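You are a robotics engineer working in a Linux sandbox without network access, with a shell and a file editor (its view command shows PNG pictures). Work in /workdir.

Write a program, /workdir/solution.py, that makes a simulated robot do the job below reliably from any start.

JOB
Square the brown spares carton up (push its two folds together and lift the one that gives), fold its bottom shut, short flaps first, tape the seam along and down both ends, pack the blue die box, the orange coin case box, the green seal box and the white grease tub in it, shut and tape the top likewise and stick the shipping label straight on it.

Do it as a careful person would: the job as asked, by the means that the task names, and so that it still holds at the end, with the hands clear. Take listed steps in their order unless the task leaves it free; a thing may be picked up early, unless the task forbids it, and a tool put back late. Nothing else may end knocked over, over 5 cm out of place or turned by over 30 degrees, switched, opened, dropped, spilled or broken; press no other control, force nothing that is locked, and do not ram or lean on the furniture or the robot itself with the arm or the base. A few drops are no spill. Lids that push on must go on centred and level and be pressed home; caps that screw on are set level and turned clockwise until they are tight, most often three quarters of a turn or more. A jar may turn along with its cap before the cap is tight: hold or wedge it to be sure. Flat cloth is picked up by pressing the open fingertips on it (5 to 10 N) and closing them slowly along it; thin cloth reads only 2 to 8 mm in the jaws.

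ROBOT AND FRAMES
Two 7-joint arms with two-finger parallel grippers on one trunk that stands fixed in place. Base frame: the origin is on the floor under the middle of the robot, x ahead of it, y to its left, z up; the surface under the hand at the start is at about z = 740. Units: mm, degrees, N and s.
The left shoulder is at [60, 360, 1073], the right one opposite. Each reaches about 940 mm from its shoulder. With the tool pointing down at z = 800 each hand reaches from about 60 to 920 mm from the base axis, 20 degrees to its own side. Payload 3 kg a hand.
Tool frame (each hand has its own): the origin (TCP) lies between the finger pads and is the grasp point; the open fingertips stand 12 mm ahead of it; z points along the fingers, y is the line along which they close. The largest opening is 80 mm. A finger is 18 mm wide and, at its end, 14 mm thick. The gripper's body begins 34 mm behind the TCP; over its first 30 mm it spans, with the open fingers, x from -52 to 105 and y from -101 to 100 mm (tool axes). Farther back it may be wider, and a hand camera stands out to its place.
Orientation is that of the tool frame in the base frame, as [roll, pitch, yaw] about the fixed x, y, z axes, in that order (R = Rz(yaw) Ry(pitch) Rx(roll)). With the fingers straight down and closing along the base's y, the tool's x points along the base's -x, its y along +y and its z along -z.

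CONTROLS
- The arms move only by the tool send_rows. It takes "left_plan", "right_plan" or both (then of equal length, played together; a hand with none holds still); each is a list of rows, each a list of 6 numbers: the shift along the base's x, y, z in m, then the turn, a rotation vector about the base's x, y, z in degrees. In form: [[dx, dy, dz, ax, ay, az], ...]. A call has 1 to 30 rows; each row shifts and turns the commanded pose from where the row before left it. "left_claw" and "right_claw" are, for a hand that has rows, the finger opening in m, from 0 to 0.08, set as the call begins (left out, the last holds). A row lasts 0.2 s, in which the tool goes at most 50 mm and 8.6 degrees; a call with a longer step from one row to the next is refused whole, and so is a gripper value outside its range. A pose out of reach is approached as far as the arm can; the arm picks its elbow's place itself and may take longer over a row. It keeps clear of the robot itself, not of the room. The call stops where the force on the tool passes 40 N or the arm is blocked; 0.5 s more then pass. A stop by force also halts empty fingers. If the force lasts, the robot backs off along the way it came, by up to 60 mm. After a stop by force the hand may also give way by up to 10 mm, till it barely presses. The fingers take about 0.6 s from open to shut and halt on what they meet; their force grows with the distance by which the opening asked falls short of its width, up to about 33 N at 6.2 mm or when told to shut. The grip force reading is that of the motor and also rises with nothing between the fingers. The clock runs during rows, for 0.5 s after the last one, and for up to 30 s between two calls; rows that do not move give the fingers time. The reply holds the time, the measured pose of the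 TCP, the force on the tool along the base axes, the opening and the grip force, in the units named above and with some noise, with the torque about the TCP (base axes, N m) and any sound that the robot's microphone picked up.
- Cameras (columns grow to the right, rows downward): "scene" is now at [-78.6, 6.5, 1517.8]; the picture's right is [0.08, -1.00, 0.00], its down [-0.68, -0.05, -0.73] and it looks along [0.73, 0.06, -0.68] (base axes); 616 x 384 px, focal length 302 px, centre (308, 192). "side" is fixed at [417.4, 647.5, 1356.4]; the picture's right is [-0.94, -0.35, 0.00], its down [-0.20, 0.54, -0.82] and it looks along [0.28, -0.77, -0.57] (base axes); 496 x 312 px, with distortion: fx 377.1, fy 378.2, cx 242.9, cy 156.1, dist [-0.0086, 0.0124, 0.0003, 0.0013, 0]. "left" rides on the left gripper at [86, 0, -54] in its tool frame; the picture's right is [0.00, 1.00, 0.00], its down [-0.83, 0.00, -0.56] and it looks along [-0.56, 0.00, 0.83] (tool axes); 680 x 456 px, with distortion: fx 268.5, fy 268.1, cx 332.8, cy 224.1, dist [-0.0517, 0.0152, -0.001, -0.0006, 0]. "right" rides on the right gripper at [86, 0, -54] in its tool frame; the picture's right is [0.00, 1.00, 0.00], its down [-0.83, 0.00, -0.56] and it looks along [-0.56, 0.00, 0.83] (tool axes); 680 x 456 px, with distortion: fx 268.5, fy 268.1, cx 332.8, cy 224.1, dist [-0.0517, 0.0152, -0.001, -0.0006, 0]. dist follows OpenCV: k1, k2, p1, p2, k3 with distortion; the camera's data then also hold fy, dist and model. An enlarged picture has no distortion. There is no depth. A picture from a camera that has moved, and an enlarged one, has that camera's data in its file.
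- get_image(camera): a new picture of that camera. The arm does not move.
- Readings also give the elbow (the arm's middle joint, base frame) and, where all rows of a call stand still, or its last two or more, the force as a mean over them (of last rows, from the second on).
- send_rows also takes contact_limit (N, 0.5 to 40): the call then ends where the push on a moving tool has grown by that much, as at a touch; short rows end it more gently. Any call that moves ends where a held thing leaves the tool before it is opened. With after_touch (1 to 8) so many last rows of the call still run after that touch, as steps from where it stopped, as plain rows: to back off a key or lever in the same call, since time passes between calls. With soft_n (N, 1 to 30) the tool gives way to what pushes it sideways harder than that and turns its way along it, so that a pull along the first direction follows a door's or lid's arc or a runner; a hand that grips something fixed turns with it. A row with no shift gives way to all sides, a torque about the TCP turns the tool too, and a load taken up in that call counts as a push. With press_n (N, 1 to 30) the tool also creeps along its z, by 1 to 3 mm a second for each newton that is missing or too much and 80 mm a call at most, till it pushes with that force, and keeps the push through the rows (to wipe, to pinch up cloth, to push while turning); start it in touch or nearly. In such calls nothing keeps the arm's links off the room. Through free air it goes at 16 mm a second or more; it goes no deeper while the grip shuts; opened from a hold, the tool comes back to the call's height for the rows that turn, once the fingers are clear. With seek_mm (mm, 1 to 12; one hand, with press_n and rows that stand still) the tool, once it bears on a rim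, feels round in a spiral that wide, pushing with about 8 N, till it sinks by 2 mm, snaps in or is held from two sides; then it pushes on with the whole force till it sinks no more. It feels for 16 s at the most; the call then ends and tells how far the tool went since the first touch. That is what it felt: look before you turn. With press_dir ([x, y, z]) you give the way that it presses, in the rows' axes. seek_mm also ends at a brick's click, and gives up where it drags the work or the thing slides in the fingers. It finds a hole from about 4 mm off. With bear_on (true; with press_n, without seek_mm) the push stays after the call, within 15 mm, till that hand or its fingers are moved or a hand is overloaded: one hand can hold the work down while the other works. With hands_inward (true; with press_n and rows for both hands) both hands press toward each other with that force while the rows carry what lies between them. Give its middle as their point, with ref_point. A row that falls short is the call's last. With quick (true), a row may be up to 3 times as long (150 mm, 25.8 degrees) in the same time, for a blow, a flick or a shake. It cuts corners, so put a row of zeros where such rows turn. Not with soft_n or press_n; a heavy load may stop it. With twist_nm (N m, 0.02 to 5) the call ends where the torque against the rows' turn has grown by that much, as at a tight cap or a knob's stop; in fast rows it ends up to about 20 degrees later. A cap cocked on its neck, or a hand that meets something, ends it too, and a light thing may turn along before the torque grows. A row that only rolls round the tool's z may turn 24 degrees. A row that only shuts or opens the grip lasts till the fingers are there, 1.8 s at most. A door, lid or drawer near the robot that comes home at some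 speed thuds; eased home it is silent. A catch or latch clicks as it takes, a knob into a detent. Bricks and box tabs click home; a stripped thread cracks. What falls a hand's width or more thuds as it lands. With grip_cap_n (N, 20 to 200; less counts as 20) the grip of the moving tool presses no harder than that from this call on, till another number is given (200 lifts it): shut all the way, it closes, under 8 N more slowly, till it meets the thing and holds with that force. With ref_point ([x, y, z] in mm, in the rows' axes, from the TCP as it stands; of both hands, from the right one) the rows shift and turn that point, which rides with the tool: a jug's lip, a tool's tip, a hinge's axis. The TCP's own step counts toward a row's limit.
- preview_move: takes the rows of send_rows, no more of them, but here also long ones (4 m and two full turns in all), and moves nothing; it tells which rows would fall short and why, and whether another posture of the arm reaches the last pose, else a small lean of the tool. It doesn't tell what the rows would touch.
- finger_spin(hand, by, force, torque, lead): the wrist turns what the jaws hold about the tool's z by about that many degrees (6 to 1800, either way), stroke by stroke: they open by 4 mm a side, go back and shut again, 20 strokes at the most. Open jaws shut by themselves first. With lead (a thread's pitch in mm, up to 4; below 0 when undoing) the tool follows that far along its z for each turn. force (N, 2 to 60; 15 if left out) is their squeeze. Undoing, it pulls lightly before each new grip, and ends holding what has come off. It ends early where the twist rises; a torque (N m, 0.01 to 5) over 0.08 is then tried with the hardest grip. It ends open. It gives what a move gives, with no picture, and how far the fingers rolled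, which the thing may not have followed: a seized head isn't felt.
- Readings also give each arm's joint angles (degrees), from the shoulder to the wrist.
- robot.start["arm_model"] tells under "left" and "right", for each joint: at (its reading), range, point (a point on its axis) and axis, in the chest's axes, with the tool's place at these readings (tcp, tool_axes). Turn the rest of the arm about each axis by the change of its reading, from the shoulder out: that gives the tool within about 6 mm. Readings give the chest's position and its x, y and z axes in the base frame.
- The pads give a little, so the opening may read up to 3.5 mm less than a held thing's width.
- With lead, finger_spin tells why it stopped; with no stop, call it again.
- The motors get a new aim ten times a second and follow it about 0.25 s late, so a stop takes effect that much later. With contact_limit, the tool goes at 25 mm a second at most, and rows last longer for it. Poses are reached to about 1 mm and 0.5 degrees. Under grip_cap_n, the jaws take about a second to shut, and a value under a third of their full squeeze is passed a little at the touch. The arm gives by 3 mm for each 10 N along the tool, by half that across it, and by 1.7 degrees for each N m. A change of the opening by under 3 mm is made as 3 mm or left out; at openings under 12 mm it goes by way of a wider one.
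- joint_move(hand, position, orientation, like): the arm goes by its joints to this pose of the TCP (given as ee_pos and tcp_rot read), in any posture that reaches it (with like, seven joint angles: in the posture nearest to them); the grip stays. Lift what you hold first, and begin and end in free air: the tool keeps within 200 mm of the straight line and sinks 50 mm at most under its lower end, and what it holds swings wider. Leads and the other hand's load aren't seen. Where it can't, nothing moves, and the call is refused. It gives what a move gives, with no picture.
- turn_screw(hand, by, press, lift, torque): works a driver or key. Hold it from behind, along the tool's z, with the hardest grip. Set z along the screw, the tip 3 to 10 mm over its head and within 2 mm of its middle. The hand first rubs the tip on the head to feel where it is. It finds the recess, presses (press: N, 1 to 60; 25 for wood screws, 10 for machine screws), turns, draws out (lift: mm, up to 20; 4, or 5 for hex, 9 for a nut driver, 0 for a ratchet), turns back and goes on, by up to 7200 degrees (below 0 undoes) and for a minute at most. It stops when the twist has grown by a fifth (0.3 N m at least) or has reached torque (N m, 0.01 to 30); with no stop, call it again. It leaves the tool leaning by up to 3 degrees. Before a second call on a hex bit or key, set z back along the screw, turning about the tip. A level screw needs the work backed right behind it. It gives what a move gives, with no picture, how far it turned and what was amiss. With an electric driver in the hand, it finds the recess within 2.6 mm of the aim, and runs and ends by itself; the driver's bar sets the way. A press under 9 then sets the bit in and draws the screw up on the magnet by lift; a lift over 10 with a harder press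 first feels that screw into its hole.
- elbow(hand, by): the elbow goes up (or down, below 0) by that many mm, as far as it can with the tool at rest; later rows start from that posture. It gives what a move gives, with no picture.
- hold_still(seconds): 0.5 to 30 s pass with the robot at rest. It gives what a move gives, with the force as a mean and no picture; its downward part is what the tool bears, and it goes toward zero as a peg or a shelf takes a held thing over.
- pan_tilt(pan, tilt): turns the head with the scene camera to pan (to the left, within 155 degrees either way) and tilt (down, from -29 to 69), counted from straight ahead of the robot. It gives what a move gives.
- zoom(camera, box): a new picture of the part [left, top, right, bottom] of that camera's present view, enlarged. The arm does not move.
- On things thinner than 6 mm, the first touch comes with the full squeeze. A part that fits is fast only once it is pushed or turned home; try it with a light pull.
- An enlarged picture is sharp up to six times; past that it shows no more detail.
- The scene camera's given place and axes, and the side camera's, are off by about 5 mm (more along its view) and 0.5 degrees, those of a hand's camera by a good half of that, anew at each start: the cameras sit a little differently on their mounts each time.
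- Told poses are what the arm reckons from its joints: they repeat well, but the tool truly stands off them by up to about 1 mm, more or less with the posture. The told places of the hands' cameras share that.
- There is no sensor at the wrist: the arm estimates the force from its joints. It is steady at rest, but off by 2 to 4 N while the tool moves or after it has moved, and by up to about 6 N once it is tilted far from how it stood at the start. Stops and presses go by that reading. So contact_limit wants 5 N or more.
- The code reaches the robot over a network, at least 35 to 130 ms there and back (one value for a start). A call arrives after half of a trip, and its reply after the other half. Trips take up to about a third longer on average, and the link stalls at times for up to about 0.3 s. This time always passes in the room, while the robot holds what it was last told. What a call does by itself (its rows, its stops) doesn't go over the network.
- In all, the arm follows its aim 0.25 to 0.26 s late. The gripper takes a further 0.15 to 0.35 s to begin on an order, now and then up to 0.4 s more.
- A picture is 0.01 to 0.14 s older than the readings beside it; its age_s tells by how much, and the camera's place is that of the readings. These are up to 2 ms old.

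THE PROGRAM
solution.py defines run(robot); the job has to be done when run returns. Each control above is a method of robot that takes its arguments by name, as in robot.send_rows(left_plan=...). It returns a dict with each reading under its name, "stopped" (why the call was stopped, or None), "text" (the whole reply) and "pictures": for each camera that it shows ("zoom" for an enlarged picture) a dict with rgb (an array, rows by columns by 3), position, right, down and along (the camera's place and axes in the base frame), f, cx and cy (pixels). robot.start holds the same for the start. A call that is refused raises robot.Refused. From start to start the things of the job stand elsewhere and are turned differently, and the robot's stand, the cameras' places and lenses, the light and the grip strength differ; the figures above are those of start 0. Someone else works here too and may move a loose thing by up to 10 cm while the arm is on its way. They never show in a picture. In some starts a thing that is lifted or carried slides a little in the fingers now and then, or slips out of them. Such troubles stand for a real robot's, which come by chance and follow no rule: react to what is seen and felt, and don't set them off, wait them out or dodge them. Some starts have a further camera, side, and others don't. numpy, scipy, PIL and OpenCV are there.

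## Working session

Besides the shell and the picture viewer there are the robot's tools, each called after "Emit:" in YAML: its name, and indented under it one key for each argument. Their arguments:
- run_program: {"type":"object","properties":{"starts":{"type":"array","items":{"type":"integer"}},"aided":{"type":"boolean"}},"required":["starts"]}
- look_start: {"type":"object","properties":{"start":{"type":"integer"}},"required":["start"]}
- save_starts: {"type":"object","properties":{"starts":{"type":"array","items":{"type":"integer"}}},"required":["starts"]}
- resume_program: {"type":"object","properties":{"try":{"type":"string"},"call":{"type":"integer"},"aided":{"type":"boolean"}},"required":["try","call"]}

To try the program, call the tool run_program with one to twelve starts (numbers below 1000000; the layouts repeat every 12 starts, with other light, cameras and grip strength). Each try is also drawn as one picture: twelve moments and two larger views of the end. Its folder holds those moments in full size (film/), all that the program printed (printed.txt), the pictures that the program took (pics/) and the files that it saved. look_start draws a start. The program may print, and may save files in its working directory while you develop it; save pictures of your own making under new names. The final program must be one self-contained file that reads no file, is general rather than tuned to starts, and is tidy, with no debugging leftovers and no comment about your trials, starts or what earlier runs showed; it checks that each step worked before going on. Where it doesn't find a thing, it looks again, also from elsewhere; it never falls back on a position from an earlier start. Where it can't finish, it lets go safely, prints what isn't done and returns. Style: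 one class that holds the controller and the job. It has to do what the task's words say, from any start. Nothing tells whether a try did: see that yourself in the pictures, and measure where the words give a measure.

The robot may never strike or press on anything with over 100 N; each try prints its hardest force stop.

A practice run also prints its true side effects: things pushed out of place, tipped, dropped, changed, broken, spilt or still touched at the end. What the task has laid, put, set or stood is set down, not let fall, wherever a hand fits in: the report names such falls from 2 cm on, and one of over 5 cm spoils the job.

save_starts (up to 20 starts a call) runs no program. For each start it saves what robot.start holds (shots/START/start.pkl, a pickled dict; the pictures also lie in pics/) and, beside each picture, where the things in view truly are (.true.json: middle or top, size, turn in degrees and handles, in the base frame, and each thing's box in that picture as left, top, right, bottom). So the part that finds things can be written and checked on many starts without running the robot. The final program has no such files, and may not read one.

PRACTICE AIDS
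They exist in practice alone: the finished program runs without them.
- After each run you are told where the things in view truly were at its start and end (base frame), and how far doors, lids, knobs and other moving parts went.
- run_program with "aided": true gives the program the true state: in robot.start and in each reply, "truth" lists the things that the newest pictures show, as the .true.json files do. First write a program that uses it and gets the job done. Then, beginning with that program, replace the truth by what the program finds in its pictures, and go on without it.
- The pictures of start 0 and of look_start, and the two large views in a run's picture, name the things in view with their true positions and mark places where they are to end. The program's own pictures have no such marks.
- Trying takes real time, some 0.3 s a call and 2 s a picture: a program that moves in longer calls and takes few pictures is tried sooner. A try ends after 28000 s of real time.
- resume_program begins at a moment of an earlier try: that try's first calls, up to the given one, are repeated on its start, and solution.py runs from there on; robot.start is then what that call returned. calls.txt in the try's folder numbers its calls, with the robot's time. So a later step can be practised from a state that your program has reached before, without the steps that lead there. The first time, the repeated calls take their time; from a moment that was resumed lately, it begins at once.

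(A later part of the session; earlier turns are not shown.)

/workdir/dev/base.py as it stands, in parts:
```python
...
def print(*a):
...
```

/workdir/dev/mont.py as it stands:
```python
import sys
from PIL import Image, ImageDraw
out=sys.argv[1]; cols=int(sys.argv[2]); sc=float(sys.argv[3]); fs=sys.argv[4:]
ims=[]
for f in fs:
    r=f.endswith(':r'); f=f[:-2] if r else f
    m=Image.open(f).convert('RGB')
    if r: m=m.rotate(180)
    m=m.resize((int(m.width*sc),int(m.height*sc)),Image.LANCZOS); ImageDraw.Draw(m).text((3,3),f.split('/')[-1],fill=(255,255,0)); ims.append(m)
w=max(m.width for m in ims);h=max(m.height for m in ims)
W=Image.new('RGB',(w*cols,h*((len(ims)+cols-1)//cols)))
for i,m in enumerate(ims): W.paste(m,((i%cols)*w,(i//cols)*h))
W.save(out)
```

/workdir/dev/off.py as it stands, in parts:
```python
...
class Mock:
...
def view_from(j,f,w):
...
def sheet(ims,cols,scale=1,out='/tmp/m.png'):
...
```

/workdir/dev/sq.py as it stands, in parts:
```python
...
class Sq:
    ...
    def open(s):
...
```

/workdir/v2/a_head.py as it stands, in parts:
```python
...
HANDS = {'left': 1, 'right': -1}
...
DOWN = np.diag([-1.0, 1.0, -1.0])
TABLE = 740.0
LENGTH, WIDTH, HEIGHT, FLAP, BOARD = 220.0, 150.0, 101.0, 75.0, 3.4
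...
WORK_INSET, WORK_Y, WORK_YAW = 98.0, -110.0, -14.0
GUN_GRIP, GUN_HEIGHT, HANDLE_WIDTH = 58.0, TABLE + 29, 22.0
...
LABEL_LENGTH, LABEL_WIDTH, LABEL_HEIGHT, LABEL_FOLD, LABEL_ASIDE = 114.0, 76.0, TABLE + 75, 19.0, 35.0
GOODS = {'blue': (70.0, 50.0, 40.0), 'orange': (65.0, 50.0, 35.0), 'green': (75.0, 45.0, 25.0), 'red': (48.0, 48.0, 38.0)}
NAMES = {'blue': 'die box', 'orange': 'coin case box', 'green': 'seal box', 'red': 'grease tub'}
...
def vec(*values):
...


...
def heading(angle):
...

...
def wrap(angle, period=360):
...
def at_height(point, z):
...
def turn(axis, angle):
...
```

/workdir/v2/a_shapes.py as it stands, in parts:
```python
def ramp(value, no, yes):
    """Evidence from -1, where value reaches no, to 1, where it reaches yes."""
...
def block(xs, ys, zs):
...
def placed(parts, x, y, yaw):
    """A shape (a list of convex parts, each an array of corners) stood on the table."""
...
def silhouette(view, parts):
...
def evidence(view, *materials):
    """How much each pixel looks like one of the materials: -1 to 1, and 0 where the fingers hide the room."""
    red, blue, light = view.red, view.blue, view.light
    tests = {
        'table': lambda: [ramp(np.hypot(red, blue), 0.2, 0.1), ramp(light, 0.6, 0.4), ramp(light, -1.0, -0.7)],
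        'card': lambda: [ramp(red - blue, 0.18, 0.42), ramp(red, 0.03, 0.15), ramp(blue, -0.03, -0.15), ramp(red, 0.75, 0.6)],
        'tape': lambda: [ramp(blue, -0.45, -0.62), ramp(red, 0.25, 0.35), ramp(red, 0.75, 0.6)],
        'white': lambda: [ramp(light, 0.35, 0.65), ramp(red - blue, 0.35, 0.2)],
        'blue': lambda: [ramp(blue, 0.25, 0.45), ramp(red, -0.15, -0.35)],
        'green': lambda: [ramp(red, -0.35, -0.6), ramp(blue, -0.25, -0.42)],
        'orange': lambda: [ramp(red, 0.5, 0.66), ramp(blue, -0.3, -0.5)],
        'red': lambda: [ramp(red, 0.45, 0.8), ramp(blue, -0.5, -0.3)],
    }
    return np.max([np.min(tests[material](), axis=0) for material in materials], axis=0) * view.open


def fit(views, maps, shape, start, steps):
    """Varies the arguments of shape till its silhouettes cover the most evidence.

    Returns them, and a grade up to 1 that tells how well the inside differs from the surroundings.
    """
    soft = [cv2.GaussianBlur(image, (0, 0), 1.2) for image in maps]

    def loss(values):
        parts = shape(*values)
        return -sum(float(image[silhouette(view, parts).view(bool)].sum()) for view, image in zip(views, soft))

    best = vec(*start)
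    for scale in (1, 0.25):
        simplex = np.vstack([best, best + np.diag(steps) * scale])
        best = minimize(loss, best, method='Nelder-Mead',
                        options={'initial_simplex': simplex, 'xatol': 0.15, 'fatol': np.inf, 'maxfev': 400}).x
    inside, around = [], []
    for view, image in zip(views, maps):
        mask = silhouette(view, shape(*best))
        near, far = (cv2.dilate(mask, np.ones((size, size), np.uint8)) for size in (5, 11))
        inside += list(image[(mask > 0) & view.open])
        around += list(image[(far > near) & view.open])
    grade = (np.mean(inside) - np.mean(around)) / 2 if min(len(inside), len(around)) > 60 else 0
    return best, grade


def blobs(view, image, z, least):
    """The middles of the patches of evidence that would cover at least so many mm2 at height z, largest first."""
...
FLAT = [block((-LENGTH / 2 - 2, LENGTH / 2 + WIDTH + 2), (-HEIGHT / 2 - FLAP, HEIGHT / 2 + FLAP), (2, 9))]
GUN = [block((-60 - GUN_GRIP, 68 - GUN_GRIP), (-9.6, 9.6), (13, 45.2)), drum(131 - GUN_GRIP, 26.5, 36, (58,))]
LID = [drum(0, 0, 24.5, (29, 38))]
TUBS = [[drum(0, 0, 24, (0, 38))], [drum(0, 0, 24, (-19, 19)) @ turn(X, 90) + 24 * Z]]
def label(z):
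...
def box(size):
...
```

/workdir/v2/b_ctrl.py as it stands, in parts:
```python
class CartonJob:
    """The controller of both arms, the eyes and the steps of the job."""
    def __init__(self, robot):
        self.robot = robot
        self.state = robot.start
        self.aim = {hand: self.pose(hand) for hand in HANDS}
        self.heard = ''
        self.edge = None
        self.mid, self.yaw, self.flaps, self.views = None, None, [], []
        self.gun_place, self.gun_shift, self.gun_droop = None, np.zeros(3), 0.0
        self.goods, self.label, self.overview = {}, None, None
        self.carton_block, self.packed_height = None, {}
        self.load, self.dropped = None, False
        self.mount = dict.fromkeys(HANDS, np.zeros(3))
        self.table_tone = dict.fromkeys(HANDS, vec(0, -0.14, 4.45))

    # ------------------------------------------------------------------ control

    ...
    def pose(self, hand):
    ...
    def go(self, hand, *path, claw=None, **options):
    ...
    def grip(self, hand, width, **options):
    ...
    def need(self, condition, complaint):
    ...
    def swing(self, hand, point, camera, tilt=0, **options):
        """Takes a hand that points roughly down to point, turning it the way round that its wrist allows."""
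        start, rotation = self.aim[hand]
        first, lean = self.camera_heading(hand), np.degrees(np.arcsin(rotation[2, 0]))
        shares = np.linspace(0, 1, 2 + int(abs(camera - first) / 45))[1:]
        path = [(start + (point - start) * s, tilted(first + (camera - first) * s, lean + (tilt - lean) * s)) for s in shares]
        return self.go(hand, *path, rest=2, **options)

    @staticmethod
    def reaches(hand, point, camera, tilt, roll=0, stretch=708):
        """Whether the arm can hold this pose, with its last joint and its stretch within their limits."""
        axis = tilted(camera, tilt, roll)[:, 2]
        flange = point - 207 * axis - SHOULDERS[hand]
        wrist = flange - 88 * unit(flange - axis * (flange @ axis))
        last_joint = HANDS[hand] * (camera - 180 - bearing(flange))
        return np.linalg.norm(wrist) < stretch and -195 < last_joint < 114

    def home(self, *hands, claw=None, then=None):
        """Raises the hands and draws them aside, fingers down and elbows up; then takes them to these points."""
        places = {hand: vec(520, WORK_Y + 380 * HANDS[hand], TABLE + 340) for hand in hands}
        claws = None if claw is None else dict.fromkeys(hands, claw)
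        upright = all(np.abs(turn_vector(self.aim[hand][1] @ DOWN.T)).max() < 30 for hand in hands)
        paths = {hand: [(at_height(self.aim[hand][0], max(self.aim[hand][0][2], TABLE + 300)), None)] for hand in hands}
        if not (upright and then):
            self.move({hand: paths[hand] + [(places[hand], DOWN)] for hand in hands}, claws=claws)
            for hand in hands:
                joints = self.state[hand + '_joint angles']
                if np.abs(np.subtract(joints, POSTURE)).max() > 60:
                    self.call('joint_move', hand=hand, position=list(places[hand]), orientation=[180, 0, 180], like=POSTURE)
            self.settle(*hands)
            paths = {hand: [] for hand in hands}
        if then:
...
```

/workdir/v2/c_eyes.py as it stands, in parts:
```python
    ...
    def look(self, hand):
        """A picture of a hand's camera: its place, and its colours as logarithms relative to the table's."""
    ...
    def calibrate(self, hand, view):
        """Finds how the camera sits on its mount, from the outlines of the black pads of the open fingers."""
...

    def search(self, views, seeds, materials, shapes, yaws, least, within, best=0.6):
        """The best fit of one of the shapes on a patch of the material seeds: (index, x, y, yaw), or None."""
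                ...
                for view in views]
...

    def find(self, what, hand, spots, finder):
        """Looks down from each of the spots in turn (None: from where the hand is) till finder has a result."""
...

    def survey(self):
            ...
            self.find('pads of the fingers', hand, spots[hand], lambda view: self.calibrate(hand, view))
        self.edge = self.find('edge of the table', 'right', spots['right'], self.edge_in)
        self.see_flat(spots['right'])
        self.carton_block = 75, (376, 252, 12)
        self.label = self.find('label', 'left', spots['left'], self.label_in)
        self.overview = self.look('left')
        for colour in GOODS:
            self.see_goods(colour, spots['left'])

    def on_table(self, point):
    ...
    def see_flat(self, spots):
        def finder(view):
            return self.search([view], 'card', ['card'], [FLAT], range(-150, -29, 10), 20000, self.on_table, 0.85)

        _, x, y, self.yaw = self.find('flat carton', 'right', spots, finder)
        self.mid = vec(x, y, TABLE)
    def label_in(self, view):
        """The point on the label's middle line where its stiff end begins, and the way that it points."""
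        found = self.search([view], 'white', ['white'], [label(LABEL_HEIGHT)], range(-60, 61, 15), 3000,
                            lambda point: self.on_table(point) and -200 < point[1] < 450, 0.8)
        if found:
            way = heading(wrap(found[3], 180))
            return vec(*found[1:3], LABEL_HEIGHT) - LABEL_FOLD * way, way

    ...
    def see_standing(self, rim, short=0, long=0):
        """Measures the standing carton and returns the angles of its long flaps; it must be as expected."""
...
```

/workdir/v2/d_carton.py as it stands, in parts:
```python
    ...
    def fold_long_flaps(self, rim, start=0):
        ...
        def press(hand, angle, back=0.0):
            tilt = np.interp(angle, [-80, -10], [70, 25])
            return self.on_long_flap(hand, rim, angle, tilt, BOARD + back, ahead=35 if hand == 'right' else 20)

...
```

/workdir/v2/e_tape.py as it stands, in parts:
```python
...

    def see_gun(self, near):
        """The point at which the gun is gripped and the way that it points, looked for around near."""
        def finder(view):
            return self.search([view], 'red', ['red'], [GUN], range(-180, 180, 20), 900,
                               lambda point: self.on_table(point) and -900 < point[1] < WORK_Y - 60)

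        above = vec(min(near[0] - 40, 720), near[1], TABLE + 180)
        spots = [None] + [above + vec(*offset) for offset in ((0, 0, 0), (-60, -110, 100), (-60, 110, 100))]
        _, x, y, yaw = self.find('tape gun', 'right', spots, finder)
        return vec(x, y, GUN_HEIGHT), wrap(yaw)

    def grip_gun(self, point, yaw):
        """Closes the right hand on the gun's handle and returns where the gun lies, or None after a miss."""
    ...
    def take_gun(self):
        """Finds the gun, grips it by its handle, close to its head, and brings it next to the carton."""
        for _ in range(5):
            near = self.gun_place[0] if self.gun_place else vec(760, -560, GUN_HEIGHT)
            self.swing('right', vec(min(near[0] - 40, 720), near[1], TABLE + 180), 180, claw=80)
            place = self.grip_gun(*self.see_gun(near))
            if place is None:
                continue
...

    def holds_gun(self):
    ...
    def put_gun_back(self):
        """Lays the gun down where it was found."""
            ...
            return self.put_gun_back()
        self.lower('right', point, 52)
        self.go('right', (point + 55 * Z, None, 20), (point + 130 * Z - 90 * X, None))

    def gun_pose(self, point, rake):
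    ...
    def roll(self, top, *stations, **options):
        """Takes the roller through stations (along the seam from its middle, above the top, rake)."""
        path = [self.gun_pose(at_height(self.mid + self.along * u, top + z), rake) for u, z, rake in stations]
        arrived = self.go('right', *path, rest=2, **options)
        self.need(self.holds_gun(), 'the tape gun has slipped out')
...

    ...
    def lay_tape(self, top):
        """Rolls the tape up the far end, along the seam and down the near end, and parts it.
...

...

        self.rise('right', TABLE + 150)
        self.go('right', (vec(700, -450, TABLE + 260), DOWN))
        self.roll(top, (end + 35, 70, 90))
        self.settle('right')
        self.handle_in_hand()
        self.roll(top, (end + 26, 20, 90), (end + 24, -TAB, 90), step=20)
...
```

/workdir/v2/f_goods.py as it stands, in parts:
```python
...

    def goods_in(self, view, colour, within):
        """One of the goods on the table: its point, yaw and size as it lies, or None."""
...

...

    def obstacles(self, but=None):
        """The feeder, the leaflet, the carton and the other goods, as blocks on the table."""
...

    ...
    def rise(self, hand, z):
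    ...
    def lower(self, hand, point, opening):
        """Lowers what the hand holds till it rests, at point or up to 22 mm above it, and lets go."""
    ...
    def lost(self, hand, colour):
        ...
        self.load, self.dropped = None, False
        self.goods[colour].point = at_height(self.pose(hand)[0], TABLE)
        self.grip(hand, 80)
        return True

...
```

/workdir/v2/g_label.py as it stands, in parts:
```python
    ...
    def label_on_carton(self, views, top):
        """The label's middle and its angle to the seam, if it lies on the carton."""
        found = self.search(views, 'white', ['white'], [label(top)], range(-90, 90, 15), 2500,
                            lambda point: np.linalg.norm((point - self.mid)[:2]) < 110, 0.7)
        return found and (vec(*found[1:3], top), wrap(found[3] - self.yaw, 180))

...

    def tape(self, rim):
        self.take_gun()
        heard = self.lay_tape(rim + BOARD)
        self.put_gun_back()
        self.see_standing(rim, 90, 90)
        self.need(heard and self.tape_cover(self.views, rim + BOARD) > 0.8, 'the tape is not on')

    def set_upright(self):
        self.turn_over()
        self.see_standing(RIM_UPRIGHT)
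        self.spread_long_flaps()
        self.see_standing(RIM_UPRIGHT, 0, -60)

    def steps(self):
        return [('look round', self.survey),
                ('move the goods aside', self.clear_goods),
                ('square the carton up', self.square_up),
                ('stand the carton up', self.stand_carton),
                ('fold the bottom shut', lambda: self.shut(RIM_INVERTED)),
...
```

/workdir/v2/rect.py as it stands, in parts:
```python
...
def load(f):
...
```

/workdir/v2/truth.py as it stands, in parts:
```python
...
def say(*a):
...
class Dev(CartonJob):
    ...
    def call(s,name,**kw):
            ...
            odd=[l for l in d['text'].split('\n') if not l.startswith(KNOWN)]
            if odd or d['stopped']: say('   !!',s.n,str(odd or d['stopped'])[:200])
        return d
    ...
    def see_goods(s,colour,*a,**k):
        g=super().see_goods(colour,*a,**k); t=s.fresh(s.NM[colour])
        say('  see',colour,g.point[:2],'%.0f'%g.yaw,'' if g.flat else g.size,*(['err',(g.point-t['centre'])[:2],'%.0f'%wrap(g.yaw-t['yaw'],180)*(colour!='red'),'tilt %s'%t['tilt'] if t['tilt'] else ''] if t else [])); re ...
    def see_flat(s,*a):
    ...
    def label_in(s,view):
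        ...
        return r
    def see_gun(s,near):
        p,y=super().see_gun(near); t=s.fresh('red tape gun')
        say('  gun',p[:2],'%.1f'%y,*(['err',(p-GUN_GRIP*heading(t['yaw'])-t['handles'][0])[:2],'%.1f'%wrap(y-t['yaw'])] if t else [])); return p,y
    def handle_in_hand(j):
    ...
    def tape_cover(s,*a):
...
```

```bash
cd /workdir; F=$(find runs/052_start0 -name log.txt); grep -v '^#' $F | cut -c1-200; tail -22 $F | grep '^#'
```

```text
== 0 look round @0 0s
  flat [ 730.1 -161.8] -104.5 err [-0.9 -0.8] 0.5
  label [819.3 262.5 815. ] -4.7 err [-0.8  1.   0. ] 0.3
  see blue [617.4 132.8] 107 (70.0, 40.0, 50.0) err [-0.6  1.8] -0 
  see orange [619.5  40.9] -35 (50.0, 35.0, 65.0) err [-4.5  8.9] 6 
  see green [723.  100.7] -23  err [-1.   0.7] 0 
  see red [643.3 222.9] 4  err [-1.7 -0.1]  
== 1 move the goods aside @11 2s
  see red [643.  223.3] 2  err [-2.   0.3]  
  see red [635.4 480.3] 9  err [-1.6  0.3]  
  see blue [616.9 131. ] -74  err [-1.1  0. ] -1 
   !! 37 ["stopped in row 11 (left hand): the force on the tool changed by as much as was asked; the commanded pose now lies on the row's line, as far along as the tool got"]
  see blue [635.  400.5] -14  err [-2.   0.5] 0 
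  see green [723.4 100.9] -22  err [-0.6  0.9] 1 
   !! 51 ["stopped in row 10 (left hand): the force on the tool changed by as much as was asked; the commanded pose now lies on the row's line, as far along as the tool got"]
  see green [631.8 559.3] 75 (75.0, 25.0, 45.0) err [-4.2 -0.7] -1 
  see orange [623.   32.4] -41  err [-1.   0.4] -0 
  see orange [623.3  32.3] -41  err [-0.7  0.3] -0 
   !! 71 ["stopped in row 10 (left hand): the force on the tool changed by as much as was asked; the commanded pose now lies on the row's line, as far along as the tool got"]
  see orange [631.3 412.5] -104  err [-5.7 91.5] 0 
== 2 square the carton up @74 103s
  flat [ 730.5 -162.8] -104.2 err [-0.5 -1.8] 0.8
  flat [ 651.3 -121.3] -91.0 err [ 0.3 -3.3] 0.0
  carton [ 650.5 -119.1] -90.1 [4.1] grade 0.91 err u 1.1 v 0.5 yaw 0.9
   carton [651.0, -118.0, 742.0] yaw -91.0 tilt 0 94 | lw=87 rw=87
== 3 stand the carton up @94 154s
  carton [ 660.  -110.6] -89.9 [0.2 2.2] grade 0.89 err u 0.6 v 1.3 yaw 0.1
   carton [582.0, -110.0, 866.0] yaw -90.0 tilt 90 102 | lw=90 rw=90
  carton [ 651. -110.] -14.4 [2.1 6.2] grade 0.88 err u 3.2 v 1.4 yaw -0.4
   carton [629.0, -185.0, 866.0] yaw -14.0 tilt 90 111 | lw=80 rw=80
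== 4 fold the bottom shut @111 198s
  carton [ 645.4 -110.5] -16.2 [-0.3  2.4] grade 0.94 err u 2.2 v 0.4 yaw -0.2
   carton [622.0, -184.0, 866.0] yaw -16.0 tilt 90 119 | lbf=96 rbf=97 lw=87 rw=87
   !! 125 ['left hand out of reach, approached as far as the arm can: row 14 (row 14: the arm would meet the other arm; short by 4.0 mm and 0.0 degrees)']
== 5 tape the bottom @128 254s
  gun [ 971.8 -462.4] -165.5
   !! 131 ['right hand out of reach, approached as far as the arm can: row 11 (row 11: the arm is stretched; short by 15.0 mm and 7.0 degrees)']
  gun [ 976.2 -543.5] 128.8 err [134.4  -6.5] 124.8
   !! 133 ['right hand out of reach, approached as far as the arm can: row 1 (row 1: the arm is stretched; short by 7.0 mm and 6.0 degrees)']
  gun [ 982.5 -530.3] 139.4 err [140.7   6.7] 135.4
   !! 135 ['right hand out of reach, approached as far as the arm can: row 1 (row 1: the arm is stretched; short by 11.0 mm and 7.0 degrees)']
   !! 136 ['right hand out of reach, approached as far as the arm can: row 1 (row 1: the arm is stretched; short by 4.0 mm and 0.0 degrees)']
  gun [ 972.3 -462. ] -165.4
   !! 141 ['right hand out of reach, approached as far as the arm can: row 11 (row 11: the arm is stretched; short by 14.0 mm and 6.0 degrees)']
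  gun [ 975.3 -544.5] 127.5 err [133.4  -7.5] 123.5
   !! 143 ['right hand out of reach, approached as far as the arm can: row 1 (row 1: the arm is stretched; short by 6.0 mm and 4.0 degrees)']
  gun [ 983.1 -528.1] 141.2 err [141.3   8.9] 137.2
   !! 145 ['right hand out of reach, approached as far as the arm can: row 1 (row 1: the arm is stretched; short by 7.0 mm and 6.0 degrees)']
  gun [ 982.7 -527.7] 141.4 err [140.8   9.3] 137.4
   !! 147 ['right hand out of reach, approached as far as the arm can: row 1 (row 1: the arm is stretched; short by 10.0 mm and 7.0 degrees)']
   !! 148 ['right hand out of reach, approached as far as the arm can: row 1 (row 1: the arm is stretched; short by 4.0 mm and 0.0 degrees)']
  gun [ 971.4 -461.9] -165.2
   !! 153 ['right hand out of reach, approached as far as the arm can: row 11 (row 11: the arm is stretched; short by 14.0 mm and 6.0 degrees)']
  gun [ 840.4 -536. ] 5.8 err [-1.4  0.9] 1.8
  gun [ 835.9 -537.3] 4.3 err [-6.  -0.4] 0.3
   !! 163 ['stopped in row 3 (right hand): the held thing left the tool; the commanded pose is now the measured one']
                                               ~~~~^^
  File "solution.py", line 1386, in <lambda>
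    ('tape the bottom', lambda: self.tape(RIM_INVERTED)),
                                ~~~~~~~~~^^^^^^^^^^^^^^
  File "solution.py", line 1369, in tape
    heard = self.lay_tape(rim + BOARD)
  File "solution.py", line 916, in lay_tape
    self.roll(top, (end + 35, 70, 90))
    ~~~~~~~~~^^^^^^^^^^^^^^^^^^^^^^^^^
  File "solution.py", line 892, in roll
    self.need(self.holds_gun(), 'the tape gun has slipped out')
    ~~~~~~~~~^^^^^^^^^^^^^^^^^^^^^^^^^^^^^^^^^^^^^^^^^^^^^^^^^^
  File "solution.py", line 346, in need
    raise RuntimeError(complaint)
RuntimeError: the tape gun has slipped out

#161 298s swing r[ 700 -481  808] F[-1  2 -4] w22 
#162 300s rise r[ 701 -481  889] F[ 0  2 -5] w22 
#163 301s lay_tape r[ 701 -451 1000] w0 
#164 306s roll r[ 819 -162 1167] w0 
#165 309s holds_gun r[ 818 -162 1167] w80 
```

```bash
cd /workdir/runs/052_start0; ls -la --time-style=full-iso . pics | head -40; head -20 calls.txt | cut -c1-200; cat printed.txt | head; ls -la --time-style=full-iso ../051_start0 ../050_start0 ../049_start0 ../048_start0 | grep calls
```

```text
.:
total 1832
drwxr-xr-x  4 agent agent    4096 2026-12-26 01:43:30.758357025 +0000 .
drwxr-xr-x 58 agent agent    4096 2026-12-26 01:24:46.142407531 +0000 ..
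-rw-r--r--  1 agent agent    3458 1970-01-01 00:00:00.000000000 +0000 calls.txt
-rw-r--r--  1 agent agent     837 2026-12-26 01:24:47.866129077 +0000 cp0.pkl
-rw-r--r--  1 agent agent    1770 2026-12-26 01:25:15.001970193 +0000 cp1.pkl
-rw-r--r--  1 agent agent    1770 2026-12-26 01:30:09.365524293 +0000 cp2.pkl
-rw-r--r--  1 agent agent    1758 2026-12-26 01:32:47.897165918 +0000 cp3.pkl
-rw-r--r--  1 agent agent    1798 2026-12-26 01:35:07.260080317 +0000 cp4.pkl
-rw-r--r--  1 agent agent    1798 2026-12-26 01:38:15.510371183 +0000 cp5.pkl
drwxr-xr-x  2 agent agent    4096 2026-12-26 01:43:30.726357027 +0000 film
-rw-r--r--  1 agent agent 1735558 1970-01-01 00:00:00.000000000 +0000 film.png
-rw-r--r--  1 agent agent   10760 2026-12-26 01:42:09.326360682 +0000 log.txt
drwxr-xr-x  2 agent agent    4096 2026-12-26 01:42:11.966772360 +0000 pics
-rw-r--r--  1 agent agent       0 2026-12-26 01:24:46.705107015 +0000 printed.txt
-rw-r--r--  1 agent agent   80203 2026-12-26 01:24:46.149398210 +0000 solution.py

pics:
total 20240
drwxr-xr-x 2 agent agent   4096 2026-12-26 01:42:11.966772360 +0000 .
drwxr-xr-x 4 agent agent   4096 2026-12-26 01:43:30.758357025 +0000 ..
-rw-r--r-- 1 agent agent    269 1970-01-01 00:00:00.000000000 +0000 000_left.json
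-rw-r--r-- 1 agent agent 490993 1970-01-01 00:00:00.000000000 +0000 000_left.png
-rw-r--r-- 1 agent agent    274 1970-01-01 00:00:00.000000000 +0000 000_right.json
-rw-r--r-- 1 agent agent 458684 1970-01-01 00:00:00.000000000 +0000 000_right.png
-rw-r--r-- 1 agent agent    194 1970-01-01 00:00:00.000000000 +0000 000_scene.json
-rw-r--r-- 1 agent agent 316398 1970-01-01 00:00:00.000000000 +0000 000_scene.png
-rw-r--r-- 1 agent agent    272 1970-01-01 00:00:00.000000000 +0000 000_side.json
-rw-r--r-- 1 agent agent 227238 1970-01-01 00:00:00.000000000 +0000 000_side.png
-rw-r--r-- 1 agent agent    272 1970-01-01 00:00:00.000000000 +0000 002_left.json
-rw-r--r-- 1 agent agent 495279 1970-01-01 00:00:00.000000000 +0000 002_left.png
-rw-r--r-- 1 agent agent    275 1970-01-01 00:00:00.000000000 +0000 003_right.json
-rw-r--r-- 1 agent agent 448814 1970-01-01 00:00:00.000000000 +0000 003_right.png
-rw-r--r-- 1 agent agent    274 1970-01-01 00:00:00.000000000 +0000 004_right.json
-rw-r--r-- 1 agent agent 447039 1970-01-01 00:00:00.000000000 +0000 004_right.png
-rw-r--r-- 1 agent agent    273 1970-01-01 00:00:00.000000000 +0000 005_right.json
-rw-r--r-- 1 agent agent 451023 1970-01-01 00:00:00.000000000 +0000 005_right.png
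-rw-r--r-- 1 agent agent    271 1970-01-01 00:00:00.000000000 +0000 006_left.json
-rw-r--r-- 1 agent agent 494297 1970-01-01 00:00:00.000000000 +0000 006_left.png
1 2.0 s send_rows
2 2.0 s get_image
3 2.2 s get_image
4 2.3 s get_image
5 2.6 s get_image
6 2.8 s get_image
7 2.9 s get_image
8 3.0 s get_image
9 3.3 s get_image
10 3.5 s get_image
11 3.8 s get_image
12 5.8 s send_rows
13 6.9 s send_rows
14 7.0 s get_image
15 7.9 s send_rows
16 9.0 s send_rows
17 11.6 s send_rows
18 13.3 s send_rows
19 14.7 s send_rows
20 17.2 s send_rows
-rw-r--r--  1 agent agent    4323 1970-01-01 00:00:00.000000000 +0000 calls.txt
-rw-r--r--  1 agent agent    4890 1970-01-01 00:00:00.000000000 +0000 calls.txt
-rw-r--r--  1 agent agent    5739 1970-01-01 00:00:00.000000000 +0000 calls.txt
-rw-r--r--  1 agent agent    5093 1970-01-01 00:00:00.000000000 +0000 calls.txt
```

```bash
cd /workdir/runs/052_start0; ls pics | grep png | tr '\n' ' '; grep -n '#12[0-9]\|#13[01]' log.txt | cut -c1-200; cd /workdir; rm -f /tmp/m.png; python3 dev/mont.py /tmp/m.png 3 0.75 runs/052_start0/pics/{008_left,009_left,074_left,130_right,155_right,166_scene}.png 2>&1 | tail -1
```

```text
000_left.png 000_right.png 000_scene.png 000_side.png 002_left.png 003_right.png 004_right.png 005_right.png 006_left.png 007_left.png 008_left.png 009_left.png 010_left.png 011_left.png 015_left.png 029_left.png 034_left.png 048_left.png 052_left.png 066_left.png 068_left.png 072_left.png 077_left.png 091_left.png 093_right.png 099_right.png 116_left.png 117_right.png 126_left.png 127_right.png 137_left.png 138_right.png 147_left.png 148_right.png 161_right.png 163_right.png 165_right.png 172_right.png 174_right.png 176_right.png 178_right.png 185_right.png 187_right.png 189_right.png 201_scene.png 119:#120 229s fold_long_fl l[697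  -6 976] w60 r[ 648 -229  975] w60 
120:#121 231s fold_long_fl l[691 -28 976] F[0 4 1] w60 r[ 654 -208  976] w60 
121:#122 234s fold_long_fl l[682 -60 969] e[2.3 3.6 0. ] F[3 9 4] w60 r[ 665 -176  969] e[ 1.1 -3.  -0.2] F[-3 -8  2] w60 
122:#123 238s fold_long_fl l[676 -84 937] e[2. 2. 3.] F[1 7 7] w60 r[ 672 -153  936] e[ 1.4 -2.   2.8] F[-2 -3 10] w60 
123:#124 241s fold_long_fl l[ 691  -26 1034] w60 
125:#125 244s hold_seam l[ 570  -34 1027] w50 
126:#127 252s hold_seam l[555 -85 934] e[-0.2 -0.4  3.8] F[0 5 8] w50 
127:#128 254s hold_seam r[ 646 -236 1023] w60 
129:#129 257s swing r[ 721 -560  920] w80 
132:#131 260s swing r[ 858 -510  881] w80 
FileNotFoundError: [Errno 2] No such file or directory: 'runs/052_start0/pics/074_left.png'
```

```bash
cd /workdir; rm -f /tmp/m.png; python3 dev/mont.py /tmp/m.png 3 0.75 runs/052_start0/pics/{008_left,091_left,161_right,163_right,189_right,201_scene}.png 2>&1 | tail -1
```

```text
(no output)
```

View /tmp/m.png

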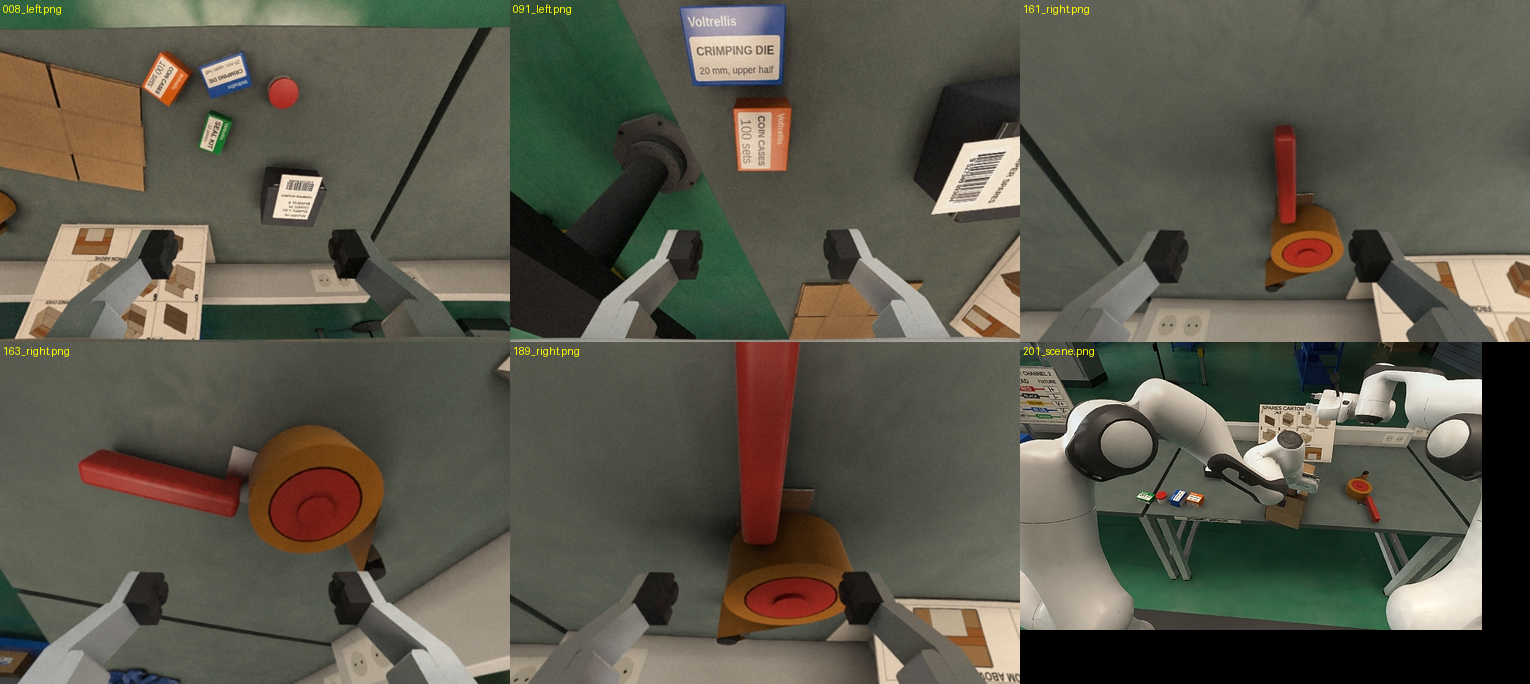

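```bash
cd /workdir; cat > dev/t5.py <<'E'
exec(open('/workdir/dev/off.py').read())
r=Mock(0); j=CartonJob(r); P='/workdir/runs/052_start0/pics/'
st=pickle.load(open('/workdir/runs/052_start0/cp2.pkl','rb')); j.mount=st['mount']; j.table_tone=st['table_tone']; j.edge=st['edge']; print(j.mount,j.edge)
ims=[]
for f,m in (('008_left','orange'),('091_left','orange'),('008_left','blue'),('161_right','red'),('163_right','red'),('189_right','red')):
    v=view_from(j,P+f+'.png',80); e=evidence(v,m); w=evidence(v,'white')
    ims.append(np.dstack([(e+1)*127,(w+1)*60,(w+1)*60]).astype(np.uint8)); print(f,blobs(v,e,780,400))
sheet(ims,3,.75)
E
python3 dev/t5.py
```

```text
{'left': array([-1.2, -1.3, -1.8]), 'right': array([0.3, 0.9, 5.7])} 550.0
008_left [array([619.9,  52. , 780. ])]
091_left [array([646.4, 355.9, 780. ])]
008_left [array([628.5, 139.8, 780. ])]
161_right [array([ 932.8, -500. ,  780. ]), array([ 774.6, -541.9,  780. ])]
163_right [array([ 919.1, -507.5,  780. ]), array([ 786.5, -534.6,  780. ])]
189_right [array([ 937.6, -497. ,  780. ]), array([ 784.6, -540.9,  780. ])]
```

View /tmp/m.png

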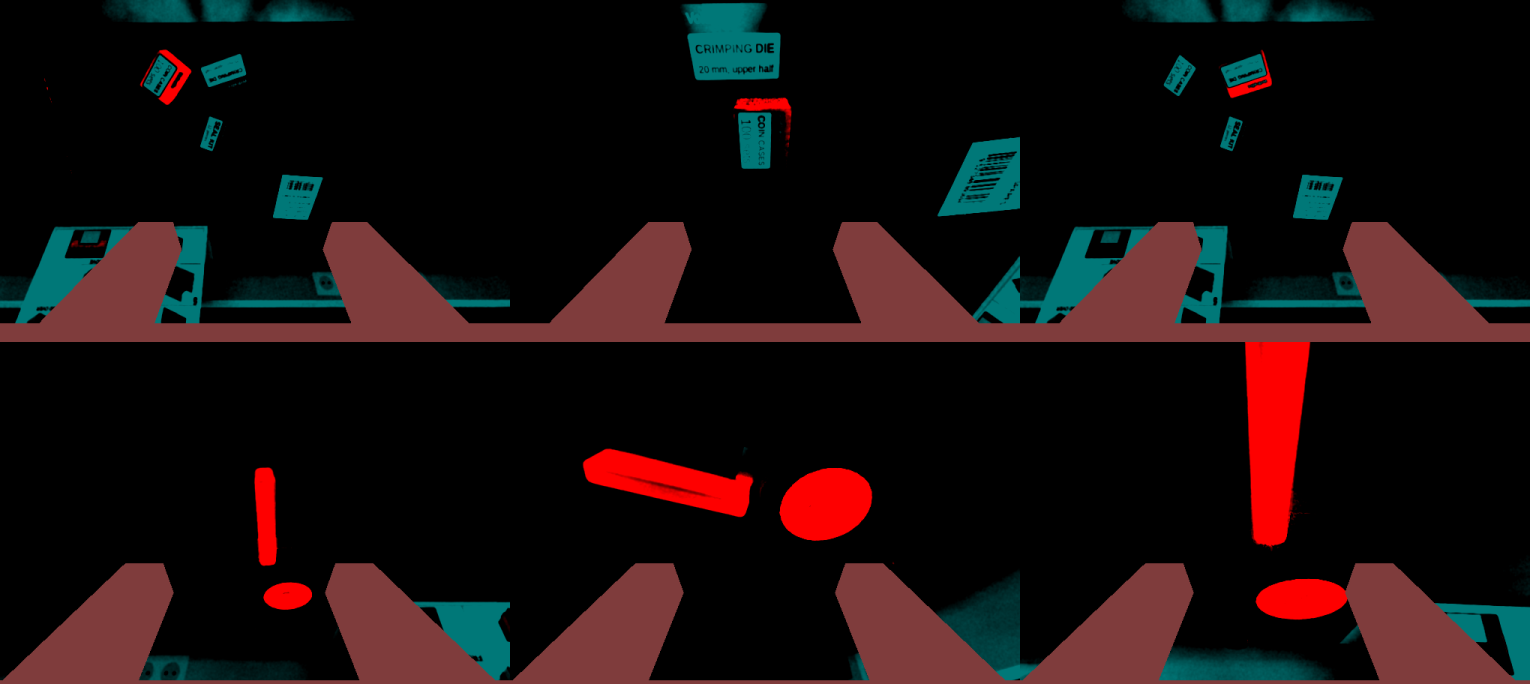

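```bash
cd /workdir; python3 - <<'E'
s=open('/workdir/v2/c_eyes.py').read()
a=s.index("    def search("); b=s.index("    def find(")
s=s[:a]+'''    @staticmethod
    def search(views, seeds, materials, shape, yaws, least, within, scatter=0):
        """Fits the shape to the materials, on a patch of the material seeds: (grade, x, y, yaw), grade 0 if none."""
        maps = [cv2.morphologyEx(evidence(view, *materials), cv2.MORPH_CLOSE, np.ones((5, 5), np.uint8)) * view.open
                for view in views]
        middles = [part.mean(axis=0) for part in shape]
        offsets = block((0, -scatter, scatter), (0, -scatter, scatter), (0,)) if scatter else [np.zeros(3)]
        points = [point for point in blobs(views[0], evidence(views[0], seeds), TABLE + middles[0][2], least) if within(point)]
        results = [(0, 0, 0, 0)]
        for point in points[:3]:
            starts = [(*(point + offset - turn(Z, yaw) @ middle)[:2], yaw) for yaw in yaws for middle in middles for offset in offsets]
            start = max(starts, key=lambda start: covered(views, maps, placed(shape, *start)))
            values, grade = fit(views, maps, lambda *place: placed(shape, *place), start, (8, 8, 8))
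            if covered(views, [evidence(view, seeds) > 0 for view in views], placed(shape, *values)) > 40:
                results.append((grade, *values))
        return max(results)

'''+s[b:]
s=s.replace('''            return self.search([view], 'card', ['card'], [FLAT], range(-150, -29, 10), 20000, self.on_table, 0.85)

        _, x, y, self.yaw =''','''            grade, *place = self.search([view], 'card', ['card'], FLAT, range(-150, -29, 10), 20000, self.on_table)
            return place if grade > 0.85 else None

        x, y, self.yaw =''')
s=s.replace('''        found = self.search([view], 'white', ['white'], [label(LABEL_HEIGHT)], range(-60, 61, 15), 3000,
                            lambda point: self.on_table(point) and -200 < point[1] < 450, 0.8)
        if found:
            way = heading(wrap(found[3], 180))
            return vec(*found[1:3], LABEL_HEIGHT) - LABEL_FOLD * way, way''','''        grade, x, y, yaw = self.search([view], 'white', ['white'], label(LABEL_HEIGHT), range(-60, 61, 15), 3000,
                                       lambda point: self.on_table(point) and -200 < point[1] < 450)
        way = heading(wrap(yaw, 180))
        return (vec(x, y, LABEL_HEIGHT) - LABEL_FOLD * way, way) if grade > 0.8 else None''')
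s=s.replace('''        self.edge = self.find('edge of the table', 'right', spots['right'], self.edge_in)
        self.see_flat(spots['right'])
        self.carton_block = 75, (376, 252, 12)
        self.label = self.find('label', 'left', spots['left'], self.label_in)
        self.overview = self.look('left')
''','''        self.edge = self.find('edge of the table', 'right', spots['right'], self.edge_in)
        self.see_flat(spots['right'])
        self.carton_block = 75, (376, 252, 12)
        self.overview = self.look('left')
        self.label = self.find('label', 'left', spots['left'], self.label_in)
''')
open('/workdir/v2/c_eyes.py','w').write(s)

s=open('/workdir/v2/a_shapes.py').read()
s=s.replace('''def fit(views''','''def covered(views, maps, parts):
    """The sum of the maps inside the silhouettes of the parts."""
    return sum(float(image[silhouette(view, parts).view(bool)].sum()) for view, image in zip(views, maps))


def fit(views''')
s=s.replace('''
    def loss(values):
        parts = shape(*values)
        return -sum(float(image[silhouette(view, parts).view(bool)].sum()) for view, image in zip(views, soft))

    best = vec''','''    best = vec''')
s=s.replace("minimize(loss, best, method='Nelder-Mead',","minimize(lambda values: -covered(views, soft, shape(*values)), best, method='Nelder-Mead',")
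s=s.replace('''    inside, around = [], []
''','''    inside, around, hidden = [], [], 0
''').replace('''        around += list(image[(far > near) & view.open])
    grade = (np.mean(inside) - np.mean(around)) / 2 if min(len(inside), len(around)) > 60 else 0
''','''        around += list(image[(far > near) & view.open])
        hidden += np.count_nonzero(mask[~view.open])
    seen = min(len(inside), len(around)) > 60 and hidden < 0.6 * len(inside)
    grade = (np.mean(inside) - np.mean(around)) / 2 if seen else 0
''')
s=s.replace('''        'blue': lambda''','''        'glare': lambda: [ramp(light, 0.55, 0.8)],
        'blue': lambda''')
open('/workdir/v2/a_shapes.py','w').write(s)

s=open('/workdir/v2/f_goods.py').read()
a=s.index("    def goods_in("); b=s.index("    def obstacles(")
s=s[:a]+'''    def goods_in(self, views, colour, within):
        """One of the goods on the table: its point, yaw and size, or None. From two views it may lie on any side."""
        length, width, height = GOODS[colour]
        if colour == 'red':
            sizes = [GOODS[colour], (width, height, length)]
            fits = [self.search(views, colour, [colour], LID, [0], 500, within)]
            if len(views) > 1 and fits[0][0] < 0.8:
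                fits = [self.search(views, colour, [colour, 'white', 'glare'], tub, range(-180, 180, 20), 100, within, 16) for tub in TUBS]
        else:
            sizes = [(length, width, height), (length, height, width), (width, height, length)]
            fits = [self.search(views, colour, [colour, 'white', 'glare'], box(size), range(-90, 90, 20), 300, within, 18)
                    for size in sizes[:1 if len(views) == 1 else 3]]
        index = np.argmax([grade + 0.02 * (index == 0) for index, (grade, *_) in enumerate(fits)])
        grade, x, y, yaw = fits[index]
        self.last = [f[0] for f in fits]
        if grade > (0.75 if len(views) == 1 else 0.55):
            return SimpleNamespace(point=vec(x, y, TABLE), yaw=yaw, size=sizes[index], flat=index == 0,
                                   round=colour == 'red' and index == 0)
        return None

    def see_goods(self, colour, spots=None, hand='left'):
        """Finds one of the goods, near where it was last if it has been seen before."""
        last, views = self.goods.get(colour), []

        def within(point):
            near = np.linalg.norm((point - last.point)[:2]) < 130 * (len(views) + 0.2) if last else -300 < point[1] < 420
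            return self.on_table(point) and near

        def finder(view):
            views.insert(0, view)
            upright = self.goods_in([view], colour, within) if last is None or last.flat else None
            return upright or (self.goods_in(views[:2], colour, within) if len(views) > 1 else None)

        if spots is None:
            above = vec(min(last.point[0] - 30, 690), last.point[1], TABLE + 230)
            spots = [None, above + vec(0, 60 * HANDS[hand], 0), above + vec(-40, -60 * HANDS[hand], 20), above + vec(-60, 90, 80)]
        self.goods[colour] = self.find(NAMES[colour], hand, spots, finder)
        return self.goods[colour]

'''+s[b:]
s=s.replace('''        self.goods[colour].point = at_height(self.pose(hand)[0], TABLE)
        self.grip(hand, 80)''','''        self.goods[colour].point, self.goods[colour].flat = at_height(self.pose(hand)[0], TABLE), False
        self.grip(hand, 80)''')
open('/workdir/v2/f_goods.py','w').write(s)

s=open('/workdir/v2/g_label.py').read()
s=s.replace('''        found = self.search(views, 'white', ['white'], [label(top)], range(-90, 90, 15), 2500,
                            lambda point: np.linalg.norm((point - self.mid)[:2]) < 110, 0.7)
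        return found and (vec(*found[1:3], top), wrap(found[3] - self.yaw, 180))''','''        grade, x, y, yaw = self.search(views, 'white', ['white'], label(top), range(-90, 90, 15), 2500,
                                       lambda point: np.linalg.norm((point - self.mid)[:2]) < 110)
        return (vec(x, y, top), wrap(yaw - self.yaw, 180)) if grade > 0.7 else None''')
a=s.index("    def tape(self"); b=s.index("    def set_upright")
s=s[:a]+'''    def tape(self, rim):
        """Tapes the seam that the left hand holds down."""
        for _ in range(4):
            self.take_gun()
            try:
                heard = self.lay_tape(rim + BOARD)
                break
            except RuntimeError:
                if self.load:
                    raise
                self.home('right')
        else:
            raise RuntimeError('the tape gun keeps slipping out')
        self.put_gun_back()
        self.see_standing(rim, 90, 90)
        self.need(heard and self.tape_cover(self.views, rim + BOARD) > 0.8, 'the tape is not on')

'''+s[b:]
open('/workdir/v2/g_label.py','w').write(s)

s=open('/workdir/v2/e_tape.py').read()
s=s.replace('''            return self.search([view], 'red', ['red'], [GUN], range(-180, 180, 20), 900,
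                               lambda point: self.on_table(point) and -900 < point[1] < WORK_Y - 60)
''','''            grade, *place = self.search([view], 'red', ['red'], GUN, range(-180, 180, 6), 900,
                                        lambda point: self.on_table(point - 40 * X) or self.on_table(point))
            self.last = grade
            return place if grade > 0.7 else None
''').replace("        _, x, y, yaw = self.find('tape gun'","        x, y, yaw = self.find('tape gun'")
s=s.replace('''            near = self.gun_place[0] if self.gun_place else vec(760, -560, GUN_HEIGHT)
            self.swing('right', vec(min(near[0] - 40, 720), near[1], TABLE + 180), 180, claw=80)
            place = self.grip_gun(*self.see_gun(near))
''','''            place = self.grip_gun(*self.see_gun(self.gun_near, False))
''')
s=s.replace('''    def see_gun(self, near):''','''    def see_gun(self, near, from_here=True):''')
s=s.replace('''        spots = [None] + [above''','''        spots = [None] * from_here + [above''')
s=s.replace('''        return vec(x, y, GUN_HEIGHT), wrap(yaw)''','''        self.gun_near = vec(x, y, GUN_HEIGHT)
        return self.gun_near, wrap(yaw)''')
s=s.replace('''            self.load, self.dropped = None, False
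            self.grip('right', 80)
        return''','''            self.load, self.dropped = None, False
            self.gun_near = self.pose('right')[0]
            self.gun_near[1] = min(self.gun_near[1], WORK_Y - 220)
            self.grip('right', 80)
        return''')
s=s.replace('''        self.lower('right', point, 52)
''','''        self.lower('right', point, 52)
        self.gun_near = point
''')
s=s.replace('''        self.rise('right', TABLE + 150)
        self.go('right', (vec(700, -450, TABLE + 260), DOWN))
        self.roll(top, (end + 35, 70, 90))
''','''        self.go('right', (vec(700, -450, TABLE + 260), DOWN))
        self.need(self.holds_gun(), 'the tape gun has slipped out')
        self.roll(top, (end + 35, 70, 90))
''')
s=s.replace('''        arrived = self.go('right', *path, rest=2, **options)''','''        arrived = self.go('right', *path, rest=2, **options)''')
open('/workdir/v2/e_tape.py','w').write(s)
s=open('/workdir/v2/b_ctrl.py').read()
s=s.replace("self.gun_place, self.gun_shift, self.gun_droop = None, np.zeros(3), 0.0","self.gun_near, self.gun_place = vec(760, -560, GUN_HEIGHT), None\n        self.gun_shift, self.gun_droop = np.zeros(3), 0.0")
open('/workdir/v2/b_ctrl.py','w').write(s)
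s=open('/workdir/v2/d_carton.py').read()
s=s.replace("ahead=35 if hand == 'right' else 20","ahead=50 if hand == 'right' else 20")
open('/workdir/v2/d_carton.py','w').write(s)
s=open('/workdir/v2/truth.py').read()
s=s.replace("def see_gun(s,near):\n        p,y=super().see_gun(near)","def see_gun(s,*a):\n        p,y=super().see_gun(*a)").replace("say('  gun',p[:2],'%.1f'%y,","say('  gun',p[:2],'%.1f'%y,'g%.2f'%s.last,").replace("'' if g.flat else g.size,","'' if g.flat else g.size,'g',*['%.2f'%x for x in s.last],")
s=s.replace("            if odd or d['stopped']: say('   !!',s.n,str(odd or d['stopped'])[:200])","            if (odd or d['stopped']) and 'as much as was asked' not in str(odd): say('   !!',s.n,str(odd or d['stopped'])[:200])")
open('/workdir/v2/truth.py','w').write(s)
E
cat > dev/t5.py <<'E'
exec(open('/workdir/dev/off.py').read())
r=Mock(0); j=CartonJob(r); P='/workdir/runs/052_start0/pics/'
st=pickle.load(open('/workdir/runs/052_start0/cp2.pkl','rb')); j.mount=st['mount']; j.table_tone=st['table_tone']; j.edge=st['edge']
N={'blue':'blue die box','orange':'orange coin case box','green':'green seal box','red':'white grease tub'}
ims=[]
for f,m in (('008_left','orange'),('091_left','orange'),('091_left','blue'),('008_left','blue'),('066_left','green'),('029_left','red')):
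    v=view_from(j,P+f+'.png',80); t=time.time(); g=j.goods_in([v],m,j.on_table); print(f,m,g and (g.point,g.yaw),j.last,'%.1fs'%(time.time()-t))
for f in ('161_right','163_right','165_right','187_right','189_right'):
    v=view_from(j,P+f+'.png',80); t=time.time(); print(f,np.round(j.search([v],'red',['red'],GUN,range(-180,180,6),900,lambda p:1),2).tolist(),'%.1fs'%(time.time()-t))
for k in range(12):
    r=Mock(k); j=CartonJob(r); j.calibrate('left',j.look('left')); j.edge=540; v=j.look('left'); o=[]
    for c in GOODS:
        g=j.goods_in([v],c,j.on_table); t=r.T[N[c]]; o.append(f"{c[0]} {j.last[0]:.2f} "+(f"{(g.point-t['centre'])[:2]} {wrap(g.yaw-t['yaw'],180)*(c!='red'):.0f}" if g else ''))
    print(k,' | '.join(o), j.label_in(v) is not None)
E
python3 dev/t5.py
```

```text
008_left orange (array([623.4,  32.2, 740. ]), np.float64(-42.727345001526146)) [np.float32(0.8624212)] 0.1s
091_left orange None [0] 0.1s
091_left blue (array([636. , 400.3, 740. ]), np.float64(-12.911140357904227)) [np.float32(0.8198037)] 0.1s
008_left blue (array([619.7, 131.4, 740. ]), np.float64(-71.24427895394311)) [np.float32(0.8238683)] 0.1s
066_left green None [np.float32(0.675015)] 0.1s
029_left red (array([635.4, 480.5, 740. ]), np.float64(3.2686517002390945)) [np.float32(0.9524826)] 0.1s
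161_right [0.91, 840.2, -537.23, 4.41] 0.2s
163_right [0.88, 840.93, -536.38, 5.91] 0.2s
165_right [0.88, 841.23, -536.16, 5.82] 0.2s
187_right [0.87, 840.45, -536.01, 5.83] 0.2s
189_right [0.9, 835.96, -537.31, 4.3] 0.3s
0 b 0.78 [2.8 2.1] -1 | o 0.89 [ 0.6 -0.4] 0 | g 0.84 [1.5 1.9] 3 | r 0.93 [-1.5  0.8] 0 True
1 b 0.64  | o 0.84 [-2.3  0.4] 0 | g 0.85 [-2.2  0.1] -1 | r 0.00  True
2 b 0.95 [-2.  -0.9] -0 | o 0.84 [-2.1 -3.6] -3 | g 0.93 [-1.  -5.2] 0 | r 0.95 [-2.  -3.1] -0 True
3 b 0.93 [ 2.8 -0.3] 1 | o 0.87 [3.4 1. ] 5 | g 0.80 [ 2.1 -1.7] 1 | r 0.97 [ 3.1 -1.4] -0 False
4 b 0.87 [-4.1  0.7] 3 | o 0.80 [-3.1 -0.1] 1 | g 0.83 [-4.4  0.4] -1 | r 0.92 [-6.8 -3.7] 0 True
5 b 0.98 [ 1.8 -7. ] -2 | o 0.54  | g 0.87 [ 1.5 -3.6] 3 | r 0.04  True
6 b 0.89 [-0.2 -0.3] 1 | o 0.79 [6.9 1.1] 9 | g 0.84 [0.  0.4] -1 | r 0.97 [ 1.6 -3.2] 0 True
7 b 0.91 [-0.4  0.6] -1 | o 0.84 [-0.5  0.4] 1 | g 0.83 [-2.8  2. ] 2 | r 0.95 [0.1 1.3] -0 True
8 b 0.89 [-0.1 -2.5] 2 | o 0.83 [-3.3 -2.5] -0 | g 0.87 [-2.5 -2. ] 0 | r 0.94 [-0.2 -2.7] 0 True
9 b 0.78 [ 4.4 -0.1] 1 | o 0.78 [1.3 0.4] -1 | g 0.78 [-0.7 -0.3] 1 | r 0.93 [-0.4 -0.4] 0 True
10 b 0.75 [4.  2.5] 0 | o 0.90 [-0.4  1.5] -1 | g 0.86 [2.3 3.3] 2 | r 0.00  True
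11 b 0.89 [ 0.9 -1.7] 2 | o 0.74  | g 0.87 [ 1.2 -2.5] -1 | r 0.93 [ 0.4 -2.4] 0 True
```

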